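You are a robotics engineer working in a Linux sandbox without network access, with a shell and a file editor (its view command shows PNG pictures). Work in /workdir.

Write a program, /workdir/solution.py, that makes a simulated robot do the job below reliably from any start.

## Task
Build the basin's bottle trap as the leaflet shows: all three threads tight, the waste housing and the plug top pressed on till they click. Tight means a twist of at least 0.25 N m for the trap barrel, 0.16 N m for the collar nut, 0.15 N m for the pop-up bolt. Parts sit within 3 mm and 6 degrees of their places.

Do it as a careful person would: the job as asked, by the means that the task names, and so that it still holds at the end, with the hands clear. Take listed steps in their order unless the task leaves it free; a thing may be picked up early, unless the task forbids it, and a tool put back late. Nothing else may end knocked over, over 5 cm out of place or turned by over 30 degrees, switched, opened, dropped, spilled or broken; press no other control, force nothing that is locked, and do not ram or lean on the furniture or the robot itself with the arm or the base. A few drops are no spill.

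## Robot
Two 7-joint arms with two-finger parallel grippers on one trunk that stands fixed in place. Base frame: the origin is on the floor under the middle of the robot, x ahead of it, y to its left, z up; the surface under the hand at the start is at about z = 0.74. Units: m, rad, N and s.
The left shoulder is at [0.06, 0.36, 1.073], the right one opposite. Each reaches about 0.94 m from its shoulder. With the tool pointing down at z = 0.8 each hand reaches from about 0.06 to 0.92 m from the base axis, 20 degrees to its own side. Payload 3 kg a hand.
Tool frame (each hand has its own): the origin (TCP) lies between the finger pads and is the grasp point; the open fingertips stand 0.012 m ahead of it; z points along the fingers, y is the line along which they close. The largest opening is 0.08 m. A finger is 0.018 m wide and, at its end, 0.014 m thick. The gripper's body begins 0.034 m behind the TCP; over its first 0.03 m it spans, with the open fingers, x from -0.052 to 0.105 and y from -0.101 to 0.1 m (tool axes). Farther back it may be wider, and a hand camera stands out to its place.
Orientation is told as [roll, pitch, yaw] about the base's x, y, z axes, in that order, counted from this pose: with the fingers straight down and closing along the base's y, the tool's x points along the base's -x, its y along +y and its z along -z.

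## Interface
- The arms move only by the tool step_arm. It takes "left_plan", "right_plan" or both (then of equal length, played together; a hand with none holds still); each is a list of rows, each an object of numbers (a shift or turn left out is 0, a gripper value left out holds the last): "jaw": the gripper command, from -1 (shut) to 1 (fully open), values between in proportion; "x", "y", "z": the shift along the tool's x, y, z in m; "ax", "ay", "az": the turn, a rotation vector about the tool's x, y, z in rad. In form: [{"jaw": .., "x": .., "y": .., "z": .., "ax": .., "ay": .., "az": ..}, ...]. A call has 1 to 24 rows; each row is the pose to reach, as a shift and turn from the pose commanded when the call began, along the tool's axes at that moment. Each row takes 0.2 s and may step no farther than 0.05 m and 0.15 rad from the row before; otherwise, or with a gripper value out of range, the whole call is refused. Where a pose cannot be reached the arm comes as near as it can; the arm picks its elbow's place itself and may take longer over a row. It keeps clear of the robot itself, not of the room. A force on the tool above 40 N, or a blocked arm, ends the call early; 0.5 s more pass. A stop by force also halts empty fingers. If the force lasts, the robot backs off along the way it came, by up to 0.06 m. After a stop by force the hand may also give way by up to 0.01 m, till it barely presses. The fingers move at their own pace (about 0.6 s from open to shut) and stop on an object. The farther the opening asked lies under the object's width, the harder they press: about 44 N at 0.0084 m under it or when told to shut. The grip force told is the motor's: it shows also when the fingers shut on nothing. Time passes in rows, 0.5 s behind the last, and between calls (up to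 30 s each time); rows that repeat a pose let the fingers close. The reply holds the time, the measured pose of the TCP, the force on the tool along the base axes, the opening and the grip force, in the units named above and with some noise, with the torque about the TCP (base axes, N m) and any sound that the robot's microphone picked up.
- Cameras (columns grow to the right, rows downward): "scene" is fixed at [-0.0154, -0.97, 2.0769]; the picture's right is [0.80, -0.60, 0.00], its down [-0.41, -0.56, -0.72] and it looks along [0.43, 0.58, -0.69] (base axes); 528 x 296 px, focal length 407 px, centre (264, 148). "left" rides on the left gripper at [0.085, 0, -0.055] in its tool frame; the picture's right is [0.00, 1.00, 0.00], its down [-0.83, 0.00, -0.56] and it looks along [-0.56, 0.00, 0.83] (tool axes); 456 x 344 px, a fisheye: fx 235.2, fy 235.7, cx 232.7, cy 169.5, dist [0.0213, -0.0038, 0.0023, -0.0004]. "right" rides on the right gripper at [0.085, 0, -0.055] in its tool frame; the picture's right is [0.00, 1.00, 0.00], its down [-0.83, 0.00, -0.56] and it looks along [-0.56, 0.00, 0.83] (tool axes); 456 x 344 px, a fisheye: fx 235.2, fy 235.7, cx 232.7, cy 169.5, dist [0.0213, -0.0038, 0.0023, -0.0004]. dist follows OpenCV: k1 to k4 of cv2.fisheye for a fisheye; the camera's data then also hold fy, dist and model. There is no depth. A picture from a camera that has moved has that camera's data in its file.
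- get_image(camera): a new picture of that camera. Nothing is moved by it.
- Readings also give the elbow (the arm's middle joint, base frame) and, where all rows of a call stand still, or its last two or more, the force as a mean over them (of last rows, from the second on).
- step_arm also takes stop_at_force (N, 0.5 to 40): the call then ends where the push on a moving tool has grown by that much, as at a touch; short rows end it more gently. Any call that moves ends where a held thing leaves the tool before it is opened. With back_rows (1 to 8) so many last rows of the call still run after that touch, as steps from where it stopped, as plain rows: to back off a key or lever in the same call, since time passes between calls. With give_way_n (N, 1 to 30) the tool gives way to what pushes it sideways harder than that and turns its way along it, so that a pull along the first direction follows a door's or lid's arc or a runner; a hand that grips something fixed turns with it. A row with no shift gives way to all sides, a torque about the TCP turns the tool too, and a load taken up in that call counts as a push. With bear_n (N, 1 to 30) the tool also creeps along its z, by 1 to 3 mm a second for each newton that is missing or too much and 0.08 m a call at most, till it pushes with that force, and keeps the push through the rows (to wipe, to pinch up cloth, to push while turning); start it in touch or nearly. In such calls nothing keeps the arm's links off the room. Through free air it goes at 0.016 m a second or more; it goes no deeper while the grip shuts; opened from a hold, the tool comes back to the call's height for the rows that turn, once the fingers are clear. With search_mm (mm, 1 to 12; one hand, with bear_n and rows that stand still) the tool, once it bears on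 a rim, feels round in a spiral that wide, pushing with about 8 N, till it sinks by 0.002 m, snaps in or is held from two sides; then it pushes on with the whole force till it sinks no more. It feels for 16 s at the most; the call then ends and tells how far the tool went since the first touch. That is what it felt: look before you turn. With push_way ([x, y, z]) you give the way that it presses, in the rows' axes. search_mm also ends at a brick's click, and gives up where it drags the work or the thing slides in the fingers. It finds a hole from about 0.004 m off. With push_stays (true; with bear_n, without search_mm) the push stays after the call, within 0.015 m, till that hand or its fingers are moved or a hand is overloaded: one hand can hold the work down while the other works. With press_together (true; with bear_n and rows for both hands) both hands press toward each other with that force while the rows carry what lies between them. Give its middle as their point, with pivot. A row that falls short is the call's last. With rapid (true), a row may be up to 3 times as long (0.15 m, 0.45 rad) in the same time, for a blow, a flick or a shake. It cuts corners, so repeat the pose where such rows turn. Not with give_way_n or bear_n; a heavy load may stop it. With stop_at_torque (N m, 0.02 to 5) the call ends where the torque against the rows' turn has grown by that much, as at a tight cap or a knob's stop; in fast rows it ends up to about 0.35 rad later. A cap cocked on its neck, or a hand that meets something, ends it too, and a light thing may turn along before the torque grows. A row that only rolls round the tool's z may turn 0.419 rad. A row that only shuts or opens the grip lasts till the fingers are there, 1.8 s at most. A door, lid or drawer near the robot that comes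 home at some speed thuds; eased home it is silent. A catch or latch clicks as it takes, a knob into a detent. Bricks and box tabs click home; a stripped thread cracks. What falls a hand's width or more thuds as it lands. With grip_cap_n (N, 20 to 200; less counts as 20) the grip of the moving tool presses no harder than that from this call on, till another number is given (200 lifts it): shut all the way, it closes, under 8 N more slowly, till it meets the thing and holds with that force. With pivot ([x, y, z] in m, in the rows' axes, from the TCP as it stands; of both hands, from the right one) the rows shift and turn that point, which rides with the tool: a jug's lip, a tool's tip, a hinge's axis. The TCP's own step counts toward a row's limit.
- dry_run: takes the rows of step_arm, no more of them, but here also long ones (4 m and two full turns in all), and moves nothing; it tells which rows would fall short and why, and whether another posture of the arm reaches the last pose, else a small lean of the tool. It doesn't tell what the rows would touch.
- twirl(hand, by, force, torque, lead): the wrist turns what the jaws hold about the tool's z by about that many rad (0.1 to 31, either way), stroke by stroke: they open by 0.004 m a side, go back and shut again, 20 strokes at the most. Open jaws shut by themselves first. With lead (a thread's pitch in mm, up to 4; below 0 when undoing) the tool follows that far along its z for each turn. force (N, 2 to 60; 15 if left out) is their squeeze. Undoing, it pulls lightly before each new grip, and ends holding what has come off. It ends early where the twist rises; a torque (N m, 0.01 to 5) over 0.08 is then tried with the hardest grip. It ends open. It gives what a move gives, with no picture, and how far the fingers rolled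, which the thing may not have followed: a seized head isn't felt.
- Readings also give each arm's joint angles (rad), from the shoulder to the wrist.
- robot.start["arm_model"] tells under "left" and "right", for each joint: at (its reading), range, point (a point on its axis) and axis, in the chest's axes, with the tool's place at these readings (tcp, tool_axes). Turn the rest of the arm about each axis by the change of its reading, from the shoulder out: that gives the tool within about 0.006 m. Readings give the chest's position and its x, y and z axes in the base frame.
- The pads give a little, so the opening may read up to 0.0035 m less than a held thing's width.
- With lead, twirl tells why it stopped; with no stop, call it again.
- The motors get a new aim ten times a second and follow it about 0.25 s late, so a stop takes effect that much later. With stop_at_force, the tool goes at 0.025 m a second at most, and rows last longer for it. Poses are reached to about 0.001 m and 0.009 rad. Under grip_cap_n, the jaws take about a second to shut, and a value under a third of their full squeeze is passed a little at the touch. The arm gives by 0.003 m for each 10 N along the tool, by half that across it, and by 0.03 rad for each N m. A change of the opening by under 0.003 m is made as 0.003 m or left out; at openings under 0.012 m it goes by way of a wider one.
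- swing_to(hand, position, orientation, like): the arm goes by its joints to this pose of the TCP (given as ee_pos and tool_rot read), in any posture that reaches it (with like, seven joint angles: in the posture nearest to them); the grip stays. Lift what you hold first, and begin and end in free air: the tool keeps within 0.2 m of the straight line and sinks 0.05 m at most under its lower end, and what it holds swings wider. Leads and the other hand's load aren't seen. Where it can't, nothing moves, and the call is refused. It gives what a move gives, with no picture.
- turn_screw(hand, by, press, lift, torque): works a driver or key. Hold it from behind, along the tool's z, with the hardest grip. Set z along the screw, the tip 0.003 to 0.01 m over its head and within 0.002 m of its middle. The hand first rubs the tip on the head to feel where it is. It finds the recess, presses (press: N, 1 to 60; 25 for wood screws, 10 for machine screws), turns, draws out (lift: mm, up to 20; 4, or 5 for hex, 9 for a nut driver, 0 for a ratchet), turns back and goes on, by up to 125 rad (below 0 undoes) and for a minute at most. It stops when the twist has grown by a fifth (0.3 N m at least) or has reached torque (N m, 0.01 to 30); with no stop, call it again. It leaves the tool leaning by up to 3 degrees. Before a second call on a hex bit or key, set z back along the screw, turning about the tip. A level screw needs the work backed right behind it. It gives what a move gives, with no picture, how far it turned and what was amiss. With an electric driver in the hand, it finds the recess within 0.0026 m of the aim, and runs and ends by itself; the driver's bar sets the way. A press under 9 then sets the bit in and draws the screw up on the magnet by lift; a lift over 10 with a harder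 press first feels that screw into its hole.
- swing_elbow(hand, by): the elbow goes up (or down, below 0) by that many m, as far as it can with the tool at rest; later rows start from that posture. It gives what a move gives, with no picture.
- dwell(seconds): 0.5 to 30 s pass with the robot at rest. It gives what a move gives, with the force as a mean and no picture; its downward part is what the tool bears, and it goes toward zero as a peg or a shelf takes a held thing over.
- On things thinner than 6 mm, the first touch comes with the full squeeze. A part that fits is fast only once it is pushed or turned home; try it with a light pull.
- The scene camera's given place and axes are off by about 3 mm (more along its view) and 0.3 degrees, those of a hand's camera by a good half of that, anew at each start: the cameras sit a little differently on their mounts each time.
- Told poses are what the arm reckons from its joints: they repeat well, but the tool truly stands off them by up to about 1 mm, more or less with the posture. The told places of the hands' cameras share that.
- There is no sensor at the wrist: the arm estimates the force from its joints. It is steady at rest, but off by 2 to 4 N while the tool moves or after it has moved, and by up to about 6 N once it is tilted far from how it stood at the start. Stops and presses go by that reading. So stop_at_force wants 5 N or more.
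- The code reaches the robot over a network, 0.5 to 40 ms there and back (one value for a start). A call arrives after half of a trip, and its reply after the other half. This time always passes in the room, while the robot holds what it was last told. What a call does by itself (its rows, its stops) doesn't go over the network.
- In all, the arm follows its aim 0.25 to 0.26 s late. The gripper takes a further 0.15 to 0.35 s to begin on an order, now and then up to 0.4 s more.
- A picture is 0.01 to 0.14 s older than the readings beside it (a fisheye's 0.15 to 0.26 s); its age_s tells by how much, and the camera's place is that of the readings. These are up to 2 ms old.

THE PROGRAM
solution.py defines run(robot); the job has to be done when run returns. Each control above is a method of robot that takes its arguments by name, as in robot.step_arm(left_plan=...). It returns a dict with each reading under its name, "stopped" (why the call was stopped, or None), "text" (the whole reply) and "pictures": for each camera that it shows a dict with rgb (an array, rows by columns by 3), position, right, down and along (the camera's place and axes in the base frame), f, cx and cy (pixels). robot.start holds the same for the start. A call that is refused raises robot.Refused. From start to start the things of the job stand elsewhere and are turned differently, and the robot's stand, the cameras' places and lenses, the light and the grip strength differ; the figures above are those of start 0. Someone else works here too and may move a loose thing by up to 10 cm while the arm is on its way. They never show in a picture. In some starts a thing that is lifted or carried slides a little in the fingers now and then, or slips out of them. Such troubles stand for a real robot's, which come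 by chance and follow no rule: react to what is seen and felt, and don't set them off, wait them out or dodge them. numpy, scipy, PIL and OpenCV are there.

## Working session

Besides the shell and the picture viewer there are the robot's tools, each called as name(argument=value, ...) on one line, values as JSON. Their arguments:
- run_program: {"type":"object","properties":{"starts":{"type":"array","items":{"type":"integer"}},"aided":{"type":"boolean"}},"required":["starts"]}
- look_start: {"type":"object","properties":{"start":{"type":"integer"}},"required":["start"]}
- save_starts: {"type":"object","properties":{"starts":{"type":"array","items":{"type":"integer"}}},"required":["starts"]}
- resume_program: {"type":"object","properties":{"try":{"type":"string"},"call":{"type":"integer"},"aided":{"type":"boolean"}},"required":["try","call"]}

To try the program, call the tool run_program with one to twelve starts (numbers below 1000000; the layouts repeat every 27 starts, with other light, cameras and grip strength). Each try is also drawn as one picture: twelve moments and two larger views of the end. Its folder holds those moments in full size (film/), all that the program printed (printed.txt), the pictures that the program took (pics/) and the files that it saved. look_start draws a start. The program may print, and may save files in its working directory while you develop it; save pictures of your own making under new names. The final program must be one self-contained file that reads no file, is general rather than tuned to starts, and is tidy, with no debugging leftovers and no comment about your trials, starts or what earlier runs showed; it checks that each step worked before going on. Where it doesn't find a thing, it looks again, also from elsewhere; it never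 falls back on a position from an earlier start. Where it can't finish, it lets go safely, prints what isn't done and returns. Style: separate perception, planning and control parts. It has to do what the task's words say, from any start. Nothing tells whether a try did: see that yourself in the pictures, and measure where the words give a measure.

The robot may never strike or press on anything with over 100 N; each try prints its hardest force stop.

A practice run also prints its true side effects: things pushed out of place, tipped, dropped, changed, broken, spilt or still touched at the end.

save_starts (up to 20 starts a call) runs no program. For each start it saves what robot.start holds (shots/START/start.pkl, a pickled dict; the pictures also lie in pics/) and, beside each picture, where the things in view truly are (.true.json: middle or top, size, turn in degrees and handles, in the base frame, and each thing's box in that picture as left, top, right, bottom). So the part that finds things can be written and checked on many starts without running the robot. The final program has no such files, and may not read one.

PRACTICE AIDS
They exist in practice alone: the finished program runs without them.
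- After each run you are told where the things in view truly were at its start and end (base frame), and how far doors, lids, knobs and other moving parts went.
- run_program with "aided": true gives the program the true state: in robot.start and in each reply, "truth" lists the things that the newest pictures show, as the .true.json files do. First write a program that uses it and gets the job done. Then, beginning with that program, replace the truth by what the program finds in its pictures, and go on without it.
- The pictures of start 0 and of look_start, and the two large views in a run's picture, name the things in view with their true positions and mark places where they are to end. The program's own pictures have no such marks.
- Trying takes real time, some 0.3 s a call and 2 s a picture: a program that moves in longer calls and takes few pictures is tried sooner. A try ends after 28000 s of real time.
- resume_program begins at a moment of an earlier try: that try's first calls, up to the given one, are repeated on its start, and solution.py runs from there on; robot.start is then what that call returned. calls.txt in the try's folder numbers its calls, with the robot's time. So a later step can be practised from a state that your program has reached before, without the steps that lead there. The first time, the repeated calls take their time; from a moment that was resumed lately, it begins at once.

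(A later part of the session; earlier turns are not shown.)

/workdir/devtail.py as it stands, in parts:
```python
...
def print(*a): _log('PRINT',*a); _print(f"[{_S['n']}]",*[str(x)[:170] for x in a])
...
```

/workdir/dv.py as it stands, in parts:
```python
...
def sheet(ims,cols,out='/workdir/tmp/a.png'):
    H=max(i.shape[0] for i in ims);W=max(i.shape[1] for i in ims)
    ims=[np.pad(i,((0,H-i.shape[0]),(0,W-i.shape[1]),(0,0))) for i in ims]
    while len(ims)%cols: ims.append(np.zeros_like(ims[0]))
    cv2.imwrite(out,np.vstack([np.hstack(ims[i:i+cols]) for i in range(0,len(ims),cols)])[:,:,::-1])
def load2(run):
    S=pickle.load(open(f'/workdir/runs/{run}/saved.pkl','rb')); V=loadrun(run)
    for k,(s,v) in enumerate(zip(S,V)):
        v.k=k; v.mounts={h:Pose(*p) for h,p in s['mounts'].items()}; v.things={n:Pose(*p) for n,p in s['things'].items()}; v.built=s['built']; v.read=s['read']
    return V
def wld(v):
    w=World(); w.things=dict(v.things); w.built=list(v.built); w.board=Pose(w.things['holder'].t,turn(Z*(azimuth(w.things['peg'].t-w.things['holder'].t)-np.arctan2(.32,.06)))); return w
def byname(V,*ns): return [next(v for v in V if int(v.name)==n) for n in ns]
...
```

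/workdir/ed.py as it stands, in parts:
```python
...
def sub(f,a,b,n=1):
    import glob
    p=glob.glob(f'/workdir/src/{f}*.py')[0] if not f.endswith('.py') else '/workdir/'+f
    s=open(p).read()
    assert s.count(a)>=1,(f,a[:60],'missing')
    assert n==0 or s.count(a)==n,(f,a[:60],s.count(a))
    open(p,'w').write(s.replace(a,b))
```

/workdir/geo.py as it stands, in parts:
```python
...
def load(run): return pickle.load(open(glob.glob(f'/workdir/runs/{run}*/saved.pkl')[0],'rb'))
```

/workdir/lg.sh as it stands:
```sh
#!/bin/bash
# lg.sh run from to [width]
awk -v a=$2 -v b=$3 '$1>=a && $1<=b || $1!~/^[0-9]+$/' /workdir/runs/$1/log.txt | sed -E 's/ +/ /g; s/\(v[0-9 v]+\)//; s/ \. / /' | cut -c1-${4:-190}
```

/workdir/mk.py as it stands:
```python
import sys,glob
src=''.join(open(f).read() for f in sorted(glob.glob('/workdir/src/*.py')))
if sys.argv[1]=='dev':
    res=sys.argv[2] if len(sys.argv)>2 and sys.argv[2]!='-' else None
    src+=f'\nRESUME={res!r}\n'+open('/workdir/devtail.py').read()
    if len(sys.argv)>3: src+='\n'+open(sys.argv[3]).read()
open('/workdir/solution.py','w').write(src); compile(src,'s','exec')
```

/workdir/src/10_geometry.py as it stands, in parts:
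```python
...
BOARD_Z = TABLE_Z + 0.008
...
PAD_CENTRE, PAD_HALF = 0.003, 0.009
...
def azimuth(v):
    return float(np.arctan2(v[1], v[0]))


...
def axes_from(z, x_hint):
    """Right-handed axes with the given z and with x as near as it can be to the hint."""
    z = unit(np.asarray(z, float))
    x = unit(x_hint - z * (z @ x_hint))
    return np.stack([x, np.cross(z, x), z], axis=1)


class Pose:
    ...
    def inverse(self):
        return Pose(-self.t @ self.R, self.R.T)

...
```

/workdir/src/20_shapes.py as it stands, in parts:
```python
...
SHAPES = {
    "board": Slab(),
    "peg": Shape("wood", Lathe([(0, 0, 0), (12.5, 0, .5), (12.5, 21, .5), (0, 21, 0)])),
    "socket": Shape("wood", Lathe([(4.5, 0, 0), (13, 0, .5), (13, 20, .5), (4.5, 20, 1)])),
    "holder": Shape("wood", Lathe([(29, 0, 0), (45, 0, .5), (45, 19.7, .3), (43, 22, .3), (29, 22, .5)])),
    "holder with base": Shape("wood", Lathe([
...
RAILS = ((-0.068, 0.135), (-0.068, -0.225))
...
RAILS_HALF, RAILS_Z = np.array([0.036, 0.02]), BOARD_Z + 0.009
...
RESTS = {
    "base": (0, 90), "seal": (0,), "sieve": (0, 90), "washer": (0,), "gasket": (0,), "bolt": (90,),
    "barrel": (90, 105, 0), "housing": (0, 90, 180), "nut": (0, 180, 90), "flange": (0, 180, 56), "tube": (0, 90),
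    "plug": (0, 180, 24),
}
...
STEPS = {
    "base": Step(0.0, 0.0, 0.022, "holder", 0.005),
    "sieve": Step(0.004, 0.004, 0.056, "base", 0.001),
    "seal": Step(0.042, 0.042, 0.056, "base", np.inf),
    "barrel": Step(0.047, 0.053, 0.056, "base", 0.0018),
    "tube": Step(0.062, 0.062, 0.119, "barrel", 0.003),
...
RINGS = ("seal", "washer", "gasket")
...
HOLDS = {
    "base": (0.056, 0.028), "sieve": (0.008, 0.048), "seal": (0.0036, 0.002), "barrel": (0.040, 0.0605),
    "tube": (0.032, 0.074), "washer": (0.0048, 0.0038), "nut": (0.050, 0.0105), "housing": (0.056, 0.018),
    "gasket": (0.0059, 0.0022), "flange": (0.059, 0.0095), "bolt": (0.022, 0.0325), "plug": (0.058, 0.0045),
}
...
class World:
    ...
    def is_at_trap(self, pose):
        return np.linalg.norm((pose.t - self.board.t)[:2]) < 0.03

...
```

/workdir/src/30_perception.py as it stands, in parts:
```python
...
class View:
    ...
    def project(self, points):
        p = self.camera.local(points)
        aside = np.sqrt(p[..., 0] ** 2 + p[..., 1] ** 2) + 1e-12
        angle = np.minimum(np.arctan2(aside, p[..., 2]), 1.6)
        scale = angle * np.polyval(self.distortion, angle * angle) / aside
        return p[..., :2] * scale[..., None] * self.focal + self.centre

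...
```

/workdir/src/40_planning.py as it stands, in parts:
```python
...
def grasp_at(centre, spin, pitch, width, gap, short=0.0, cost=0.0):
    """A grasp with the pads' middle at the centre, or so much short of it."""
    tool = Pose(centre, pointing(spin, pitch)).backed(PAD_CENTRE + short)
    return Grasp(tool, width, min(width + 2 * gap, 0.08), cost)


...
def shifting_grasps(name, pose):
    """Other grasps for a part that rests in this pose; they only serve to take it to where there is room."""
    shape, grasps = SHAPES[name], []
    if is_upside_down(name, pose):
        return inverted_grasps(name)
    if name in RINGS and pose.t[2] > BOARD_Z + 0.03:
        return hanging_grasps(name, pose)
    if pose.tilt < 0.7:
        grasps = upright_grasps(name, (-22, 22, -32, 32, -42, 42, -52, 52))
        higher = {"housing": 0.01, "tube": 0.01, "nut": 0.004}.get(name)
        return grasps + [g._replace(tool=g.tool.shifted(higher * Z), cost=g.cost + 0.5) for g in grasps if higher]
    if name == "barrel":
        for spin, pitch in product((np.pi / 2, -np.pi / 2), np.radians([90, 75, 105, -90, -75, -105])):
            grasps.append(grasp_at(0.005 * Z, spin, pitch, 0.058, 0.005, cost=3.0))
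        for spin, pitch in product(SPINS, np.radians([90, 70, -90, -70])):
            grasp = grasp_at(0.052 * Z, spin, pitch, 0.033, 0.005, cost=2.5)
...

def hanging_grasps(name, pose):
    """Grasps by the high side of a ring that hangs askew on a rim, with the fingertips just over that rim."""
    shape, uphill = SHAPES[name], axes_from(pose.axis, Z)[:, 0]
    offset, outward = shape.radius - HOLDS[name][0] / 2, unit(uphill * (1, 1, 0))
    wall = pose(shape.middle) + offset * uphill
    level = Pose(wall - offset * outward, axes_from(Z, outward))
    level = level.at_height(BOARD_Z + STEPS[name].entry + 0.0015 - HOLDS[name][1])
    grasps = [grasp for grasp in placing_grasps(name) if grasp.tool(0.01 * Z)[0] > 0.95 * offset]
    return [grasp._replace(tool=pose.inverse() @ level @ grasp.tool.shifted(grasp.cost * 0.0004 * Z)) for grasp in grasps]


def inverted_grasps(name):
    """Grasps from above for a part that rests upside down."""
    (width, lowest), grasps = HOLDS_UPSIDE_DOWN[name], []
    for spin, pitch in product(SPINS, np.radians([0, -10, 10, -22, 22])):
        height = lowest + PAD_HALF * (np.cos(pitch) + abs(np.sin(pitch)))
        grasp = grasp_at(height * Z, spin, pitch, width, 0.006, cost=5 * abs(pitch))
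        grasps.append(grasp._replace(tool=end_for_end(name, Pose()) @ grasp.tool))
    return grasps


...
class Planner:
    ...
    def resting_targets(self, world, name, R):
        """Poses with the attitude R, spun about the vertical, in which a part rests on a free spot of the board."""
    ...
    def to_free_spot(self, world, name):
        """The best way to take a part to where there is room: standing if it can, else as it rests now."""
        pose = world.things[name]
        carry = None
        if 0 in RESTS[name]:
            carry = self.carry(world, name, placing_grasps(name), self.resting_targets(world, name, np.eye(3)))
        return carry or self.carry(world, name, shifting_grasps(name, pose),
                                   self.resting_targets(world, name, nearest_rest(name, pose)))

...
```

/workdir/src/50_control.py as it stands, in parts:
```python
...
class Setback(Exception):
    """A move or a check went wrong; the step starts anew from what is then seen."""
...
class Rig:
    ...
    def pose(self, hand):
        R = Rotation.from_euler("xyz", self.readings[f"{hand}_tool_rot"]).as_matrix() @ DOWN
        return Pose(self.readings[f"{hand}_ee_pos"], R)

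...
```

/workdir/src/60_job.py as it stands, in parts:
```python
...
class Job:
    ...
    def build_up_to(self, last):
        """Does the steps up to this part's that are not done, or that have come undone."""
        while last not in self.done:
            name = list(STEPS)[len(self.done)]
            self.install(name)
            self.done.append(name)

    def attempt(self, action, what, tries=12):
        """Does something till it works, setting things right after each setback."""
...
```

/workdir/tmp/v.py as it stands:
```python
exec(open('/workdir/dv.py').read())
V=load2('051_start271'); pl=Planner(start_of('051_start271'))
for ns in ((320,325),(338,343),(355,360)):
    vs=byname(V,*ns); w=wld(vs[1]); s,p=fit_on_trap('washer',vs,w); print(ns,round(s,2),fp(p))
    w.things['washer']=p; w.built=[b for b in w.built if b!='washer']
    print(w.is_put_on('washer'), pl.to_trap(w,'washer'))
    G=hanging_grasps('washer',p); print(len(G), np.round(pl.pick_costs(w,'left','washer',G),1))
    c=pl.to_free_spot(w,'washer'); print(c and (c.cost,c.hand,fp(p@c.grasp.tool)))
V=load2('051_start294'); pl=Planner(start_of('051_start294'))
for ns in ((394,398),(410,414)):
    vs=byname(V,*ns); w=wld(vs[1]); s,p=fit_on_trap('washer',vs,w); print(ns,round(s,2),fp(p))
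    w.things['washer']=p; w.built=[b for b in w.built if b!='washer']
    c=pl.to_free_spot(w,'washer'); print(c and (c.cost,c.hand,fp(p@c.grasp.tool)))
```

```bash
cd /workdir; cat > tmp/e.py <<'EOF'
import sys; sys.path.insert(0,'/workdir')
from ed import sub
p='/workdir/src/40_planning.py'; s=open(p).read()
a=s.index('def hanging_grasps'); b=s.index('def inverted_grasps')
s=s[:a]+'''def hanging_grasps(name, pose):
    """Grasps by the high side of a ring that hangs askew on a rim, with the fingertips just over that rim."""
    shape, width, uphill, grasps = SHAPES[name], HOLDS[name][0], axes_from(pose.axis, Z)[:, 0], []
    wall = pose(shape.middle) + (shape.radius - width / 2) * uphill
    for side, pitch in product((-np.pi / 2, np.pi / 2), np.radians([0, -8, 8, -16, 16])):
        height = BOARD_Z + STEPS[name].entry + 0.0015 + PAD_HALF * (np.cos(pitch) + abs(np.sin(pitch)))
        grasp = grasp_at([*wall[:2], height], azimuth(uphill) + side, pitch, width, 0.0052, cost=7 * abs(pitch))
        grasps.append(grasp._replace(tool=pose.inverse() @ grasp.tool))
    return grasps


'''+s[b:]
open(p,'w').write(s)
sub('40','''    if name in RINGS and pose.t[2] > BOARD_Z + 0.03:
        return hanging_grasps(name, pose)
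''','')
sub('40','''        pose = world.things[name]
        carry = None
        if 0 in RESTS[name]:
''','''        pose, carry = world.things[name], None
        if name in RINGS and world.is_at_trap(pose):
            carry = self.carry(world, name, hanging_grasps(name, pose), self.resting_targets(world, name, pose.R))
        if carry:
            return carry._replace(targets=[])
        if 0 in RESTS[name]:
''')
EOF
python tmp/e.py; sed -i 's/    G=hanging_grasps.*//' tmp/v.py; python tmp/v.py; python mk.py dev /workdir/runs/051_start271/state394.pkl; python - <<'EOF'
import pickle
st=pickle.load(open('/workdir/runs/051_start271/state394.pkl','rb')); print(st['built'],st['done'])
EOF
```

```text
(320, 325) 0.66 <739.1 -27.6 902.2 t32.3 x-3>
False None
(np.float64(2.7997244347197054), 'right', '<734.7 -39.5 921.5 t180.0 x160>')
(338, 343) 0.52 <738.8 -26.8 899.6 t29.8 x-3>
False None
(np.float64(2.799704725636477), 'right', '<735.6 -39.7 921.5 t180.0 x166>')
(355, 360) 0.67 <739.3 -28.0 902.1 t32.1 x-2>
False None
(np.float64(2.799692182724834), 'right', '<735.0 -40.1 921.5 t180.0 x161>')
(394, 398) 0.69 <738.7 69.0 902.8 t31.1 x2>
(np.float64(2.7977387806225162), 'left', '<751.7 68.9 921.5 t180.0 x90>')
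(410, 414) 0.36 <738.8 71.2 873.1 t0.0 x-0>
(np.float64(2.799416247412753), 'left', '<722.2 66.5 921.5 t180.0 x106>')
['base', 'sieve', 'seal', 'barrel', 'tube', 'washer'] ['base', 'sieve', 'seal', 'barrel', 'tube']
```

```bash
cd /workdir; cat > tmp/x1.py <<'EOF'
def EXTRA(job):
    if 'washer' in job.world.built: job.world.built.remove('washer')
    job.attempt(lambda:job.build_up_to('washer'),'fitting the washer',5)
    raise Setback('end of test')
EOF
python mk.py dev /workdir/runs/051_start271/state394.pkl tmp/x1.py
```

```text
(no output)
```

resume_program(try="051_start271", call=394, aided=true)

```text
start 271: the program ran to its end; ended at 739 s after 72 calls; force stops 0; side effects: none; picture: runs/052_start271/film.png
truly, at the start (base frame, m): hair sieve middle [0.774, 0.078, 0.777], turned 88.0 degrees; base seal middle [0.672, 0.105, 0.759], turned -90.0 degrees; dip tube middle [0.688, 0.297, 0.797], turned -105.0 degrees; tube washer middle [0.848, 0.179, 0.751], turned -153.0 degrees; waste gasket middle [0.672, -0.255, 0.76], turned -90.0 degrees; strainer flange middle [0.769, -0.223, 0.757], turned -112.0 degrees; trap barrel middle [0.752, 0.177, 0.772], turned -91.0 degrees; collar nut middle [0.812, -0.118, 0.758], turned 125.0 degrees; waste housing middle [0.618, 0.001, 0.769], turned -108.0 degrees; pop-up bolt middle [0.734, -0.12, 0.759], turned 15.0 degrees; plug top middle [0.804, -0.411, 0.755], turned 15.0 degrees; trap base middle [0.74, -0.03, 0.776], turned -90.0 degrees; grey draining board middle [0.74, -0.03, 0.755], turned -90.0 degrees
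truly, at the end (base frame, m): base seal middle [0.74, -0.03, 0.792], turned 173.0 degrees; dip tube middle [0.739, -0.03, 0.859], turned -104.0 degrees; tube washer middle [0.74, -0.029, 0.87], turned -149.0 degrees; waste gasket middle [0.672, -0.255, 0.76], turned -90.0 degrees; strainer flange middle [0.769, -0.223, 0.757], turned -112.0 degrees; trap barrel middle [0.756, -0.025, 0.831], turned 16.0 degrees; collar nut middle [0.812, -0.118, 0.758], turned 124.0 degrees; waste housing middle [0.618, 0.001, 0.769], turned -109.0 degrees; pop-up bolt middle [0.739, -0.119, 0.759], turned 14.0 degrees; plug top middle [0.804, -0.411, 0.755], turned 16.0 degrees
[461] Stopping: end of test
[466] Not done: nut, housing, gasket, flange, bolt, plug
```

```bash
cd /workdir; ./lg.sh $(ls runs | tail -1) 0 2000 200 | grep -v 'travel\|_leave\|look_at\|swing' | tail -60
```

```text
 394 638 ===== washer real681 cpu1
 401 649 fit_on_trap washer  -> (0.5887 <739.6 -28.1 902.2 t31.9 x-1>) mid[0.7401, -0.0264, 0.9051] TRUTH [0.74, -0.027, 0.905] t33 y-157.0 
 407 658 fit_on_trap washer  -> (0.5624 <739.2 -28.3 901.6 t30.6 x-4>) mid[0.7398, -0.0267, 0.9046] TRUTH [0.74, -0.027, 0.905] t33 y-157.0 cpu2
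 407 658 inspect washer
 407 658 to_trap washer -> None 
 407 658 move_aside washer
 407 658 inspect washer
 407 658 to_free_spot -> Carry(2.8 right G<-6.2 -20.5 10.4 t149.4 x163>w0.0048) 
 416 671 take right washer G<-6.2 -20.5 10.4 t149.4 x163>w0.0048
 419 677 feel right <734.9 -41.5 921.5 t179.8 x162> -> 0.0004486 at<735.0 -41.1 921.5 t179.7 x161> F[-0.5, 0.0, 2.7] 
 420 678 grip right 0.0048 20 -> None w0.0063 f28.5 
 422 680 fit_held washer <-0.0 13.1 19.9 t149.4 x165>  -> (0.5514 <-0.1 12.7 19.7 t149.5 x165>) d[-0.0001, -0.0004, -0.0001] a0.009 mid[0.7397, -0.028, 0.9353] TRUTH [0.74, -0.028, 0.937] t28 y-156.0 
 422 680 fit_slid washer <-0.0 13.1 19.9 t149.4 x165>  -> (0.5926 <-1.9 13.1 21.8 t153.8 x165>) d[-0.0019, 0.0, 0.0019] a0.077 mid[0.7415, -0.0284, 0.9334] TRUTH [0.74, -0.028, 0.937] t28 y-156.0 
 422 680 hold_as right <-0.1 12.7 19.7 t149.5 x165>
 422 680 set_down right ()
 425 688 feel right <660.5 -164.2 770.8 t180.0 x165> 0.003 -> 0.0006146 at<660.6 -164.7 770.4 t179.8 x165> F[0.7, -1.3, 1.0] 
 425 688 let_go right 0.0125
 428 691 refit washer <664.4 -150.7 747.9 t0.0 x2>  -> (0.7643 <663.7 -149.0 747.9 t0.0 x2>) mid[0.6637, -0.149, 0.7513] TRUTH [0.665, -0.149, 0.751] t0 y-148.0 
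 428 691 inspect washer
 428 691 to_trap washer -> Carry(0.0 right G<4.5 -16.6 15.8 t180.0 x-165>w0.0048) 
 432 696 refit washer <663.7 -149.0 747.9 t0.0 x2>  -> (0.7965 <663.7 -149.3 747.9 t0.0 x2>) mid[0.6637, -0.1493, 0.7513] TRUTH [0.665, -0.149, 0.751] t0 y-148.0 
 435 697 refit washer <663.7 -149.3 747.9 t0.0 x2>  -> (0.8019 <663.8 -149.3 747.9 t0.0 x2>) mid[0.6638, -0.1493, 0.7513] TRUTH [0.665, -0.149, 0.751] t0 y-148.0 
 435 697 take right washer G<4.5 -16.6 15.8 t180.0 x-165>w0.0048
 438 703 feel right <668.8 -165.8 763.7 t180.0 x-163> -> 0.0003462 at<669.1 -165.6 763.7 t179.7 x-163> F[0.0, 0.0, 1.1] 
 439 705 grip right 0.0048 20 -> None w0.0044 f22.3 
 441 706 fit_held washer <-0.0 17.2 15.8 t180.0 x-165>  -> (0.6187 <0.0 16.8 15.9 t179.7 x-165>) d[0.0, -0.0004, 0.0001] a0.006 mid[0.6639, -0.15, 0.7805] TRUTH [0.665, -0.15, 0.781] t0 y-147.0 
 441 706 hold_as right <0.0 16.8 15.9 t179.7 x-165>
 441 706 put_on right washer [24]
 447 713 fit_held washer <0.0 16.8 15.9 t179.7 x-165>  -> (0.6138 <-0.0 16.7 16.1 t179.1 x-165>) d[-0.0, -0.0001, 0.0002] a0.010 mid[0.7388, -0.0296, 0.9341] TRUTH [0.739, -0.03, 0.935] t0 y-149.0 
 447 713 hold_as right <-0.0 16.7 16.1 t179.1 x-165>
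 447 713 fit_slid washer <0.0 16.8 15.9 t179.7 x-165>  -> (0.6252 <-1.3 17.0 17.2 t176.9 x-165>) d[-0.0013, 0.0001, 0.0012] a0.048 mid[0.7399, -0.0291, 0.933] TRUTH [0.739, -0.03, 0.935] t0 y-149.0 
 447 713 aim_at tube  ((washer <738.8 -29.7 929.4 t0.4 x46>) (washer <738.9 -29.6 930.7 t0.5 x0>)) -> True <738.0 -30.3 809.8 t0.2 x-0>TRUTH [0.739, -0.03, 0.859] t0 y-105.0 
 447 713 hook_over right <742.6 -46.7 920.1 t179.1 x-165> <738.0 -30.6 904.0 t0.0 x0>
 449 716 feel right <741.4 -42.4 936.4 t170.2 x-165> -> 0.001514 at<741.7 -42.8 935.0 t170.4 x-165> F[1.3, -0.1, 1.6] 
 451 718 feel right <741.4 -42.4 926.4 t170.2 x-165> 0.003 -> 0.0002745 at<741.5 -42.6 926.4 t169.9 x-165> F[1.5, -1.1, -0.2] 
 451 718 sink right <741.4 -42.4 926.4 t170.2 x-165> 0.01 0 -> -1.087e-05 
 452 719 feel right <741.9 -44.1 925.4 t170.2 x-165> 0.002 -> 0.000551 at<741.5 -43.8 925.7 t170.5 x-165> F[0.0, 0.2, 0.2] 
 453 720 feel right <742.3 -45.5 922.1 t175.3 x-165> 0.002 -> 0.000612 at<741.7 -45.6 921.9 t175.3 x-165> F[0.7, 1.0, 2.4] 
 454 722 feel right <742.3 -45.5 916.1 t175.3 x-165> 0.002 -> 0.003471 at<742.9 -45.3 919.5 t175.5 x-165> F[1.0, 0.2, 6.1] 
 454 722 let_go right 0.0125
 461 731 fit_on_trap washer  -> (0.6028 <738.6 -30.0 866.6 t0.3 x0>) mid[0.7386, -0.03, 0.87] TRUTH [0.74, -0.029, 0.87] t0 y-149.0 
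 461 731 PRINT Stopping: end of test
 466 739 PRINT Not done: nut, housing, gasket, flange, bolt, plug
```

```bash
cd /workdir; python mk.py dev /workdir/runs/051_start271/state283.pkl tmp/x1.py
```

```text
(no output)
```

resume_program(try="051_start271", call=283, aided=true)

```text
start 271: the program ran to its end; ended at 524 s after 40 calls; force stops 0; side effects: none; picture: runs/053_start271/film.png
truly, at the start (base frame, m): hair sieve middle [0.774, 0.078, 0.777], turned 88.0 degrees; base seal middle [0.672, 0.105, 0.759], turned -90.0 degrees; dip tube middle [0.688, 0.297, 0.797], turned -105.0 degrees; tube washer middle [0.848, 0.179, 0.751], turned -153.0 degrees; waste gasket middle [0.672, -0.255, 0.76], turned -90.0 degrees; strainer flange middle [0.769, -0.223, 0.757], turned -112.0 degrees; trap barrel middle [0.752, 0.177, 0.772], turned -91.0 degrees; collar nut middle [0.812, -0.118, 0.758], turned 125.0 degrees; waste housing middle [0.618, 0.001, 0.769], turned -108.0 degrees; pop-up bolt middle [0.734, -0.12, 0.759], turned 15.0 degrees; plug top middle [0.804, -0.411, 0.755], turned 15.0 degrees; trap base middle [0.74, -0.03, 0.776], turned -90.0 degrees; grey draining board middle [0.74, -0.03, 0.755], turned -90.0 degrees
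truly, at the end (base frame, m): base seal middle [0.74, -0.03, 0.792], turned 173.0 degrees; dip tube middle [0.74, -0.03, 0.859], turned -106.0 degrees; tube washer middle [0.74, -0.03, 0.87], turned -152.0 degrees; waste gasket middle [0.672, -0.255, 0.76], turned -90.0 degrees; strainer flange middle [0.769, -0.223, 0.757], turned -112.0 degrees; trap barrel middle [0.756, -0.026, 0.831], turned 15.0 degrees; collar nut middle [0.812, -0.118, 0.758], turned 124.0 degrees; waste housing middle [0.618, 0.001, 0.769], turned -109.0 degrees; pop-up bolt middle [0.739, -0.119, 0.759], turned 14.0 degrees; plug top middle [0.804, -0.411, 0.755], turned 16.0 degrees
[318] Stopping: end of test
[323] Not done: nut, housing, gasket, flange, bolt, plug
```

```bash
cd /workdir; ./lg.sh $(ls runs | tail -1) 0 2000 200 | grep -v 'travel\|_leave\|look_at\|swing\|feel\|refit\|aim_at' | tail -40; python mk.py dev /workdir/runs/051_start294/state326.pkl tmp/x1.py
```

```text
 283 476 ===== washer real538 cpu1
 283 476 inspect washer
 283 476 to_trap washer -> Carry(1.7 left G<9.1 -14.6 15.6 t170.0 x-150>w0.0048) 
 290 482 take left washer G<9.1 -14.6 15.6 t170.0 x-150>w0.0048
 295 490 grip left 0.0048 20 -> None w0.0044 f21.8 
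 297 491 fit_held washer <-2.2 17.2 15.5 t170.0 x-150>  -> (0.4854 <-2.2 16.5 15.5 t169.5 x-150>) d[-0.0, -0.0007, 0.0] a0.009 mid[0.8475, 0.1813, 0.7812] TRUTH [0.849, 0.181, 0.783] t6 y-151.0 
 297 491 fit_slid washer <-2.2 17.2 15.5 t170.0 x-150>  -> (0.6327 <-2.6 16.8 14.2 t162.3 x-148>) d[-0.0005, -0.0004, -0.0013] a0.158 mid[0.8472, 0.1813, 0.7824] TRUTH [0.849, 0.181, 0.783] t6 y-151.0
 297 491 hold_as left <-2.6 16.8 14.2 t162.3 x-148>
 297 491 put_on left washer [24]
 303 499 fit_held washer <-2.6 16.8 14.2 t162.3 x-148>  -> (0.5141 <-2.6 16.9 14.3 t162.4 x-148>) d[0.0001, 0.0002, 0.0001] a0.002 mid[0.739, -0.0294, 0.9331] TRUTH [0.74, -0.03, 0.934] t3 y-149.0 
 303 499 fit_slid washer <-2.6 16.8 14.2 t162.3 x-148>  -> (0.5179 <-1.2 16.5 14.0 t166.6 x-149>) d[0.0015, -0.0003, -0.0002] a0.098 mid[0.7399, -0.029, 0.9337] TRUTH [0.74, -0.03, 0.934] t3 y-149.0 
 303 499 hold_as left <-2.6 16.9 14.3 t162.4 x-148>
 303 499 fit_slid washer <-2.6 16.8 14.2 t162.3 x-148>  -> (0.5179 <-1.2 16.5 14.0 t166.6 x-149>) d[0.0015, -0.0003, -0.0002] a0.098 mid[0.7399, -0.029, 0.9337] TRUTH [0.74, -0.03, 0.934] t3 y-149.0 
 303 499 hook_over left <733.5 -14.8 922.0 t162.4 x15> <739.4 -29.0 905.9 t0.0 x165>
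 307 504 sink left <735.3 -19.0 928.3 t158.1 x12> 0.01 0 -> -0.0002552 
 311 509 let_go left 0.0125
 318 518 fit_on_trap washer  -> (0.6149 <739.2 -29.8 867.0 t0.0 x0>) mid[0.7392, -0.0298, 0.8704] TRUTH [0.74, -0.03, 0.87] t0 y-152.0 
 318 518 PRINT Stopping: end of test
 323 524 PRINT Not done: nut, housing, gasket, flange, bolt, plug
```

resume_program(try="051_start294", call=326, aided=true)

```text
start 294: the program ran to its end; ended at 604 s after 66 calls; force stops 0; side effects: none; picture: runs/054_start294/film.png
truly, at the start (base frame, m): hair sieve middle [0.653, 0.021, 0.777], turned -165.0 degrees; base seal middle [0.672, 0.205, 0.759], turned -90.0 degrees; dip tube middle [0.65, 0.389, 0.797], turned 136.0 degrees; tube washer middle [0.873, 0.384, 0.75], turned 124.0 degrees; waste gasket middle [0.672, -0.155, 0.76], turned -90.0 degrees; strainer flange middle [0.806, -0.19, 0.757], turned 93.0 degrees; trap barrel middle [0.813, 0.27, 0.772], turned -177.0 degrees; collar nut middle [0.62, 0.131, 0.758], turned 159.0 degrees; waste housing middle [0.817, 0.082, 0.769], turned -88.0 degrees; pop-up bolt middle [0.855, -0.257, 0.759], turned 145.0 degrees; plug top middle [0.761, -0.299, 0.758], turned -30.0 degrees; trap base middle [0.74, 0.07, 0.776], turned -90.0 degrees
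truly, at the end (base frame, m): base seal middle [0.741, 0.069, 0.792], turned -94.0 degrees; dip tube middle [0.741, 0.069, 0.859], turned 107.0 degrees; tube washer middle [0.74, 0.069, 0.87], turned 130.0 degrees; waste gasket middle [0.672, -0.155, 0.76], turned -90.0 degrees; strainer flange middle [0.806, -0.19, 0.757], turned 93.0 degrees; trap barrel middle [0.728, 0.08, 0.831], turned 140.0 degrees; collar nut middle [0.62, 0.131, 0.758], turned 159.0 degrees; waste housing middle [0.726, 0.278, 0.769], turned -89.0 degrees; pop-up bolt middle [0.851, -0.253, 0.759], turned 135.0 degrees; plug top middle [0.761, -0.299, 0.758], turned -30.0 degrees
[388] Stopping: end of test
[392] Not done: nut, housing, gasket, flange, bolt, plug
```

```bash
cd /workdir; ./lg.sh $(ls runs | tail -1) 0 2000 200 | grep -v 'travel\|_leave\|look_at\|swing\|feel\|refit\|aim_at' | tail -40
```

```text
 326 513 ===== washer real666 cpu1
 326 513 inspect washer
 332 521 to_trap washer -> None 
 332 521 move_aside washer
 332 521 inspect washer
 332 521 to_free_spot -> Carry(4.6 left G<10.0 14.1 16.4 t148.0 x-30>w0.0048) 
 339 528 take left washer G<10.0 14.1 16.4 t148.0 x-30>w0.0048
 344 536 grip left 0.0048 20 -> None w0.0029 f22.9 
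 346 538 fit_held washer <7.4 17.2 14.8 t148.0 x-34>  -> (0.6627 <7.2 17.4 14.4 t148.3 x-34>) d[-0.0002, 0.0002, -0.0004] a0.007 mid[0.8716, 0.3836, 0.7802] TRUTH [0.872, 0.384, 0.781] t19 y128.0 
 346 538 hold_as left <7.2 17.4 14.4 t148.3 x-34>
 346 538 set_down left [96]
 351 550 let_go left 0.0125
 354 553 inspect washer
 354 553 to_trap washer -> Carry(0.0 left G<-16.6 -4.5 15.8 t180.0 x-75>w0.0048) 
 361 562 take left washer G<-16.6 -4.5 15.8 t180.0 x-75>w0.0048
 365 569 grip left 0.0048 20 -> None w0.0047 f21.3 
 367 571 fit_held washer <0.0 -17.2 15.8 t180.0 x-75>  -> (0.3323 <-0.1 -17.1 15.7 t179.2 x-75>) d[-0.0001, 0.0001, -0.0001] a0.014 mid[0.6646, -0.0505, 0.7808] TRUTH [0.665, -0.051, 0.782] t2 y128.0 
 367 571 fit_slid washer <0.0 -17.2 15.8 t180.0 x-75>  -> (0.5854 <0.0 -16.1 14.2 t179.2 x-75>) d[0.0, 0.0011, -0.0016] a0.014 mid[0.6655, -0.0502, 0.7823] TRUTH [0.665, -0.051, 0.782] t2 y128.0 
 367 571 hold_as left <0.0 -16.1 14.2 t179.2 x-75>
 367 571 put_on left washer [24]
 373 578 fit_held washer <0.0 -16.1 14.2 t179.2 x-75>  -> (0.5535 <0.1 -16.1 14.3 t179.1 x-75>) d[0.0001, 0.0, 0.0001] a0.002 mid[0.7401, 0.069, 0.9335] TRUTH [0.74, 0.069, 0.933] t2 y126.0 
 373 578 fit_slid washer <0.0 -16.1 14.2 t179.2 x-75>  -> (0.5569 <0.7 -16.0 14.0 t178.5 x-75>) d[0.0006, 0.0001, -0.0002] a0.015 mid[0.7401, 0.0696, 0.9338] TRUTH [0.74, 0.069, 0.933] t2 y126.0 
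 373 578 hold_as left <0.1 -16.1 14.3 t179.1 x-75>
 373 578 fit_slid washer <0.0 -16.1 14.2 t179.2 x-75>  -> (0.5569 <0.7 -16.0 14.0 t178.5 x-75>) d[0.0006, 0.0001, -0.0002] a0.015 mid[0.7401, 0.0696, 0.9338] TRUTH [0.74, 0.069, 0.933] t2 y126.0 
 373 578 hook_over left <756.5 73.1 920.1 t179.1 x105> <740.9 68.8 906.0 t0.0 x180>
 377 584 sink left <752.5 72.0 926.4 t170.7 x105> 0.01 0 -> 0.0005857 
 381 589 let_go left 0.0125
 388 598 fit_on_trap washer  -> (0.6001 <740.1 68.9 866.9 t0.1 x-0>) mid[0.7401, 0.0689, 0.8703] TRUTH [0.74, 0.069, 0.87] t0 y130.0 
 388 598 PRINT Stopping: end of test
 392 604 PRINT Not done: nut, housing, gasket, flange, bolt, plug
```

```bash
cd /workdir; (echo 'HOLDS["washer"]=(0.0048,0.0047)'; cat tmp/x1.py) > tmp/x2.py; python mk.py dev /workdir/runs/051_start271/state283.pkl tmp/x2.py
```

```text
(no output)
```

resume_program(try="051_start271", call=283, aided=true)

```text
start 271: the program ran to its end; ended at 558 s after 62 calls; force stops 0; side effects: none; picture: runs/055_start271/film.png
truly, at the start (base frame, m): hair sieve middle [0.774, 0.078, 0.777], turned 88.0 degrees; base seal middle [0.672, 0.105, 0.759], turned -90.0 degrees; dip tube middle [0.688, 0.297, 0.797], turned -105.0 degrees; tube washer middle [0.848, 0.179, 0.751], turned -153.0 degrees; waste gasket middle [0.672, -0.255, 0.76], turned -90.0 degrees; strainer flange middle [0.769, -0.223, 0.757], turned -112.0 degrees; trap barrel middle [0.752, 0.177, 0.772], turned -91.0 degrees; collar nut middle [0.812, -0.118, 0.758], turned 125.0 degrees; waste housing middle [0.618, 0.001, 0.769], turned -108.0 degrees; pop-up bolt middle [0.734, -0.12, 0.759], turned 15.0 degrees; plug top middle [0.804, -0.411, 0.755], turned 15.0 degrees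; trap base middle [0.74, -0.03, 0.776], turned -90.0 degrees; grey draining board middle [0.74, -0.03, 0.755], turned -90.0 degrees
truly, at the end (base frame, m): base seal middle [0.74, -0.03, 0.792], turned 173.0 degrees; dip tube middle [0.74, -0.03, 0.859], turned -106.0 degrees; tube washer middle [0.74, -0.03, 0.87], turned -143.0 degrees; waste gasket middle [0.672, -0.255, 0.76], turned -90.0 degrees; strainer flange middle [0.769, -0.223, 0.757], turned -112.0 degrees; trap barrel middle [0.756, -0.026, 0.831], turned 15.0 degrees; collar nut middle [0.812, -0.118, 0.758], turned 124.0 degrees; waste housing middle [0.618, 0.001, 0.769], turned -109.0 degrees; pop-up bolt middle [0.739, -0.119, 0.759], turned 14.0 degrees; plug top middle [0.804, -0.411, 0.755], turned 16.0 degrees
[341] Stopping: end of test
[345] Not done: nut, housing, gasket, flange, bolt, plug
```

```bash
cd /workdir; ./lg.sh $(ls runs | tail -1) 0 2000 200 | grep -v 'travel\|_leave\|look_at\|swing\|feel\|aim_at\|inspect\|hold_as' | tail -40
```

```text
 283 476 ===== washer real0 cpu0
 283 476 to_trap washer -> Carry(1.7 left G<9.1 -14.6 16.5 t170.0 x-150>w0.0048) 
 287 480 refit washer <846.0 179.1 749.2 t4.1 x164>  -> (0.679 <847.2 180.2 747.9 t0.0 x164>) mid[0.8472, 0.1802, 0.7513] TRUTH [0.848, 0.179, 0.751] t0 y-153.0 
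 290 482 refit washer <847.2 180.2 747.9 t0.0 x164>  -> (0.7148 <847.3 179.9 748.0 t0.0 x164>) mid[0.8473, 0.1799, 0.7514] TRUTH [0.848, 0.179, 0.751] t0 y-153.0 
 290 482 take left washer G<9.1 -14.6 16.5 t170.0 x-150>w0.0048
 297 491 grip left 0.0048 20 -> None w0.0034 f20.7 
 299 492 fit_held washer <-2.4 17.2 16.4 t170.0 x-150>  -> (0.4108 <-2.5 16.9 16.2 t170.0 x-150>) d[-0.0002, -0.0003, -0.0001] a0.000 mid[0.8471, 0.1792, 0.78] TRUTH [0.847, 0.178, 0.781] t8 y-156.0 
 299 492 fit_slid washer <-2.4 17.2 16.4 t170.0 x-150>  -> (0.6233 <-2.9 16.3 13.9 t158.5 x-148>) d[-0.0005, -0.0009, -0.0025] a0.201 mid[0.8469, 0.1798, 0.7822] TRUTH [0.847, 0.178, 0.781] t8 y-156.0
 299 492 set_down left
 303 502 let_go left 0.0125
 306 504 refit washer <739.9 164.7 747.9 t0.0 x164>  -> (0.6949 <738.6 163.6 747.9 t0.0 x164>) mid[0.7386, 0.1636, 0.7513] TRUTH [0.739, 0.163, 0.751] t0 y-158.0 
 306 504 to_trap washer -> Carry(0.0 left G<-0.0 -17.2 16.7 t180.0 x180>w0.0048) 
 310 509 refit washer <738.6 163.6 747.9 t0.0 x164>  -> (0.7325 <738.5 163.6 747.9 t0.0 x164>) mid[0.7385, 0.1636, 0.7513] TRUTH [0.739, 0.163, 0.751] t0 y-158.0 
 313 511 refit washer <738.5 163.6 747.9 t0.0 x164>  -> (0.7479 <738.5 163.6 748.0 t0.0 x164>) mid[0.7385, 0.1636, 0.7514] TRUTH [0.739, 0.163, 0.751] t0 y-158.0 
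 313 511 take left washer G<-0.0 -17.2 16.0 t180.0 x180>w0.0048
 317 518 grip left 0.0048 20 -> None w0.0043 f21.7 
 319 520 fit_held washer <0.0 17.2 16.0 t180.0 x180>  -> (0.4758 <-0.2 16.8 15.9 t180.0 x-180>) d[-0.0002, -0.0004, -0.0001] a0.000 mid[0.7383, 0.1641, 0.7812] TRUTH [0.738, 0.164, 0.781] t0 y-159.0 
 319 520 fit_slid washer <0.0 17.2 16.0 t180.0 x180>  -> (0.5542 <-2.7 17.1 18.0 t176.4 x-180>) d[-0.0027, -0.0001, 0.002] a0.062 mid[0.736, 0.1645, 0.7791] TRUTH [0.738, 0.164, 0.781] t0 y-159.0 
 319 520 put_on left washer [24]
 325 528 fit_held washer <-0.2 16.8 15.9 t180.0 x-180>  -> (0.4678 <-0.2 16.4 16.0 t179.5 x-180>) d[-0.0, -0.0005, 0.0001] a0.009 mid[0.7391, -0.0289, 0.933] TRUTH [0.739, -0.029, 0.933] t0 y-128.0 
 325 528 fit_slid washer <-0.2 16.8 15.9 t180.0 x-180>  -> (0.5118 <-1.5 16.2 16.9 t175.7 x-180>) d[-0.0014, -0.0006, 0.001] a0.074 mid[0.738, -0.0291, 0.9321] TRUTH [0.739, -0.029, 0.933] t0 y-128.0 
 325 528 fit_slid washer <-0.2 16.8 15.9 t180.0 x-180>  -> (0.5118 <-1.5 16.2 16.9 t175.7 x-180>) d[-0.0014, -0.0006, 0.001] a0.074 mid[0.738, -0.0291, 0.9321] TRUTH [0.739, -0.029, 0.933] t0 y-128.0 
 325 528 hook_over left <735.0 -13.5 920.1 t179.5 x15> <739.3 -29.3 904.0 t0.0 x-165>
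 329 533 sink left <736.2 -17.8 926.4 t170.2 x15> 0.01 0 -> -0.0002515 
 333 538 let_go left 0.0125
 341 552 fit_on_trap washer  -> (0.5682 <739.1 -29.8 865.9 t0.1 x0>) mid[0.7391, -0.0298, 0.8693] TRUTH [0.74, -0.03, 0.87] t0 y-143.0 
 341 552 PRINT Stopping: end of test
 345 558 PRINT Not done: nut, housing, gasket, flange, bolt, plug
```

```bash
cd /workdir; f='travel\|_leave\|look_at\|swing\|aim_at\|hold_as'; ./lg.sh 051_start270 128 186 200 | grep -v "$f" | tail -28; echo; ./lg.sh 051_start281 116 168 200 | grep -v "$f" | tail -28
```

```text
 140 218 feel left <698.5 307.5 773.6 t169.1 x116> 0.003 -> 0.009829 at<698.6 308.0 783.4 t169.2 x116> F[-2.2, 0.3, 0.4] 
 140 218 let_go left 0.067
 143 221 refit barrel <695.8 312.4 780.9 t90.2 x26>  -> (0.509 <699.1 312.0 781.0 t92.3 x28>) mid[0.7305, 0.288, 0.7748] TRUTH [0.733, 0.286, 0.772] t93 y29.0 
 143 221 inspect barrel
 143 221 to_trap barrel -> Carry(2.4 left G<-4.2 4.2 73.7 t115.0 x-45>w0.04) 
 148 232 refit barrel <699.1 312.0 782.7 t92.3 x28>  -> (0.5737 <698.8 306.8 780.4 t95.8 x32>) mid[0.7317, 0.2851, 0.7732] TRUTH [0.733, 0.286, 0.772] t93 y29.0 
 151 234 refit barrel <698.8 306.8 780.4 t95.8 x32>  -> (0.555 <698.7 307.1 780.7 t96.4 x32>) mid[0.7315, 0.2855, 0.773] TRUTH [0.733, 0.286, 0.772] t93 y29.0 
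 151 234 take left barrel G<-4.2 4.2 73.7 t115.0 x-45>w0.04
 156 244 feel left <733.8 242.0 777.5 t135.2 x-44> -> 0.006732 at<733.5 237.6 782.5 t135.2 x-44> F[1.3, 0.1, 0.4] 
 156 244 PRINT While fitting the barrel: something is in the fingers' way
 156 244 recover
 156 244 let_go left 0.0515 0.04
 158 247 relocate barrel [0.717, 0.2763, 0.7767]
 158 247 find barrel [0.717, 0.2763, 0.7767]
 167 264 search barrel  [0.587, 0.1463] [0.847, 0.4063] -> (0.6331 <700.1 308.5 777.5 t93.4 x30>) mid[0.7326, 0.2859, 0.7716] TRUTH [0.732, 0.286, 0.773] t93 y29.0 cpu9
 167 264 ===== barrel real535 cpu64
 167 264 inspect barrel
 173 279 refit barrel <700.1 308.5 779.8 t93.4 x30>  -> (0.6192 <700.3 308.9 777.4 t92.8 x29>) mid[0.7322, 0.2856, 0.771] TRUTH [0.732, 0.286, 0.773] t93 y29.0 
 173 279 to_trap barrel -> Carry(2.8 left G<-4.6 4.6 69.5 t90.0 x-45>w0.04) 
 177 287 refit barrel <700.3 308.9 782.4 t92.8 x29>  -> (0.6131 <700.7 307.9 777.8 t92.7 x29>) mid[0.7331, 0.2847, 0.7741] TRUTH [0.732, 0.286, 0.773] t93 y29.0 
 180 290 refit barrel <700.7 307.9 777.8 t92.7 x29>  -> (0.5897 <700.5 308.2 778.1 t93.2 x29>) mid[0.7328, 0.2849, 0.7736] TRUTH [0.732, 0.286, 0.773] t93 y29.0 
 180 290 take left barrel G<-4.6 4.6 69.5 t90.0 x-45>w0.04
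 184 298 feel left <730.3 245.0 779.4 t143.2 x-62> -> 0.007595 at<726.2 243.0 785.5 t143.3 x-62> F[-3.2, -1.5, 2.7] 
 184 298 PRINT While fitting the barrel: something is in the fingers' way
 184 298 recover
 184 298 let_go left 0.0519 0.04
 186 300 relocate barrel [0.7177, 0.2766, 0.7761]
 186 300 find barrel [0.7177, 0.2766, 0.7761]

 122 190 find barrel [0.8632, 0.2669, 0.7774]
 128 198 search barrel  [0.7332, 0.1369] [0.9932, 0.3969] -> (0.5624 <842.2 296.2 775.7 t93.9 x37>) mid[0.876, 0.2767, 0.7667] TRUTH [0.877, 0.276, 0.77] t94 y36.0 cpu4
 128 198 ===== barrel real926 cpu262
 128 198 inspect barrel
 134 208 refit barrel <842.2 296.2 780.7 t93.9 x37>  -> (0.5637 <842.4 296.4 776.7 t94.5 x37>) mid[0.8763, 0.277, 0.7682] TRUTH [0.877, 0.276, 0.77] t94 y36.0 
 134 208 to_trap barrel -> None 
 134 208 move_aside barrel
 134 208 inspect barrel
 134 208 to_free_spot -> Carry(4.3 left G<-4.6 4.6 69.5 t90.0 x135>w0.04) 
 138 213 refit barrel <842.4 296.4 779.0 t94.5 x37>  -> (0.5129 <841.9 296.6 778.7 t93.9 x36>) mid[0.8757, 0.2768, 0.7703] TRUTH [0.877, 0.276, 0.77] t94 y36.0 
 141 216 refit barrel <841.9 296.6 778.7 t93.9 x36>  -> (0.4965 <841.6 296.7 779.0 t93.7 x36>) mid[0.8753, 0.2769, 0.7705] TRUTH [0.877, 0.276, 0.77] t94 y36.0 
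 141 216 take left barrel G<-4.6 4.6 69.5 t90.0 x135>w0.04
 145 223 feel left <879.3 237.9 780.4 t155.5 x125> -> 0.0003863 at<879.0 238.1 780.6 t155.4 x125> F[3.0, -3.6, -0.5] 
 146 225 grip left 0.04 200 -> None w0.0389 f34.3 
 148 226 fit_held barrel <69.5 0.0 6.5 t90.0 x90>  -> (0.3417 <69.5 0.3 6.5 t89.8 x90>) d[0.0, 0.0003, -0.0] a0.006 mid[0.8758, 0.2773, 0.8005] TRUTH [0.876, 0.277, 0.8] t94 y36.0 
 148 226 set_down left [42]
 152 236 feel left <696.3 149.8 776.7 t145.9 x126> 0.003 -> 0.003827 at<696.4 149.6 780.5 t145.7 x126> F[2.2, -2.7, 0.4] 
 152 236 let_go left 0.049
 155 238 refit barrel <658.9 208.2 775.0 t90.1 x36>  -> (0.4467 <657.7 208.4 778.2 t91.9 x39>) mid[0.6932, 0.1907, 0.773] TRUTH [0.695, 0.19, 0.772] t93 y38.0 
 155 238 inspect barrel
 155 238 to_trap barrel -> Carry(1.9 right G<-1.4 2.4 73.7 t115.0 x-60>w0.04) 
 161 249 refit barrel <657.7 208.4 779.8 t91.9 x39>  -> (0.5761 <656.5 206.1 780.4 t96.0 x41>) mid[0.6923, 0.1897, 0.7732] TRUTH [0.695, 0.19, 0.772] t93 y38.0 
 164 252 refit barrel <656.5 206.1 780.4 t96.0 x41>  -> (0.5347 <656.3 206.6 780.7 t96.8 x41>) mid[0.692, 0.1903, 0.7727] TRUTH [0.695, 0.19, 0.772] t93 y38.0 
 164 252 take right barrel G<-1.4 2.4 73.7 t115.0 x-60>w0.04
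 167 259 feel right <702.5 149.4 774.5 t143.8 x-42> -> 0.01083 at<704.6 143.3 783.2 t143.8 x-42> F[-1.1, -1.1, 1.9] 
 167 259 PRINT While fitting the barrel: something is in the fingers' way
 167 259 recover
 167 259 let_go right 0.0521 0.04
```

```bash
cd /workdir; cat > tmp/v.py <<'EOF'
exec(open('/workdir/dv.py').read())
ims=[]
for run,ns,k in (('051_start270',(151,177),0),('051_start281',(161,164),0),('051_start270',(640,),1),('051_start281',(672,),1)):
    V=load2(run)
    for v in byname(V,*ns):
        w=wld(v); im=cv2.resize(np.ascontiguousarray(v.rgb),None,fx=3,fy=3,interpolation=cv2.INTER_CUBIC)
        at=RAILS[k]
        P=[w.board(np.array([at[0]+a*RAILS_HALF[0],at[1]+b*RAILS_HALF[1],0.009])) for a,b in((1,1),(1,-1),(-1,-1),(-1,1),(1,1))]
        pts=np.concatenate([np.linspace(a,b,10) for a,b in zip(P,P[1:])])
        cv2.polylines(im,[np.rint((v.project(pts)+.5)*3-.5).astype(np.int32)],False,(255,0,0),1)
        u=((v.project(w.board(np.array([*at,0.009])))+.5)*3).astype(int); r=230; im=np.pad(im,((r,r),(r,r),(0,0))); u=np.clip(u,0,np.array(im.shape[1::-1])-2*r)
        ims.append(im[u[1]:u[1]+2*r,u[0]:u[0]+2*r][::-1,::-1])
sheet(ims,3)
EOF
python tmp/v.py
```

```text
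(no output)
```

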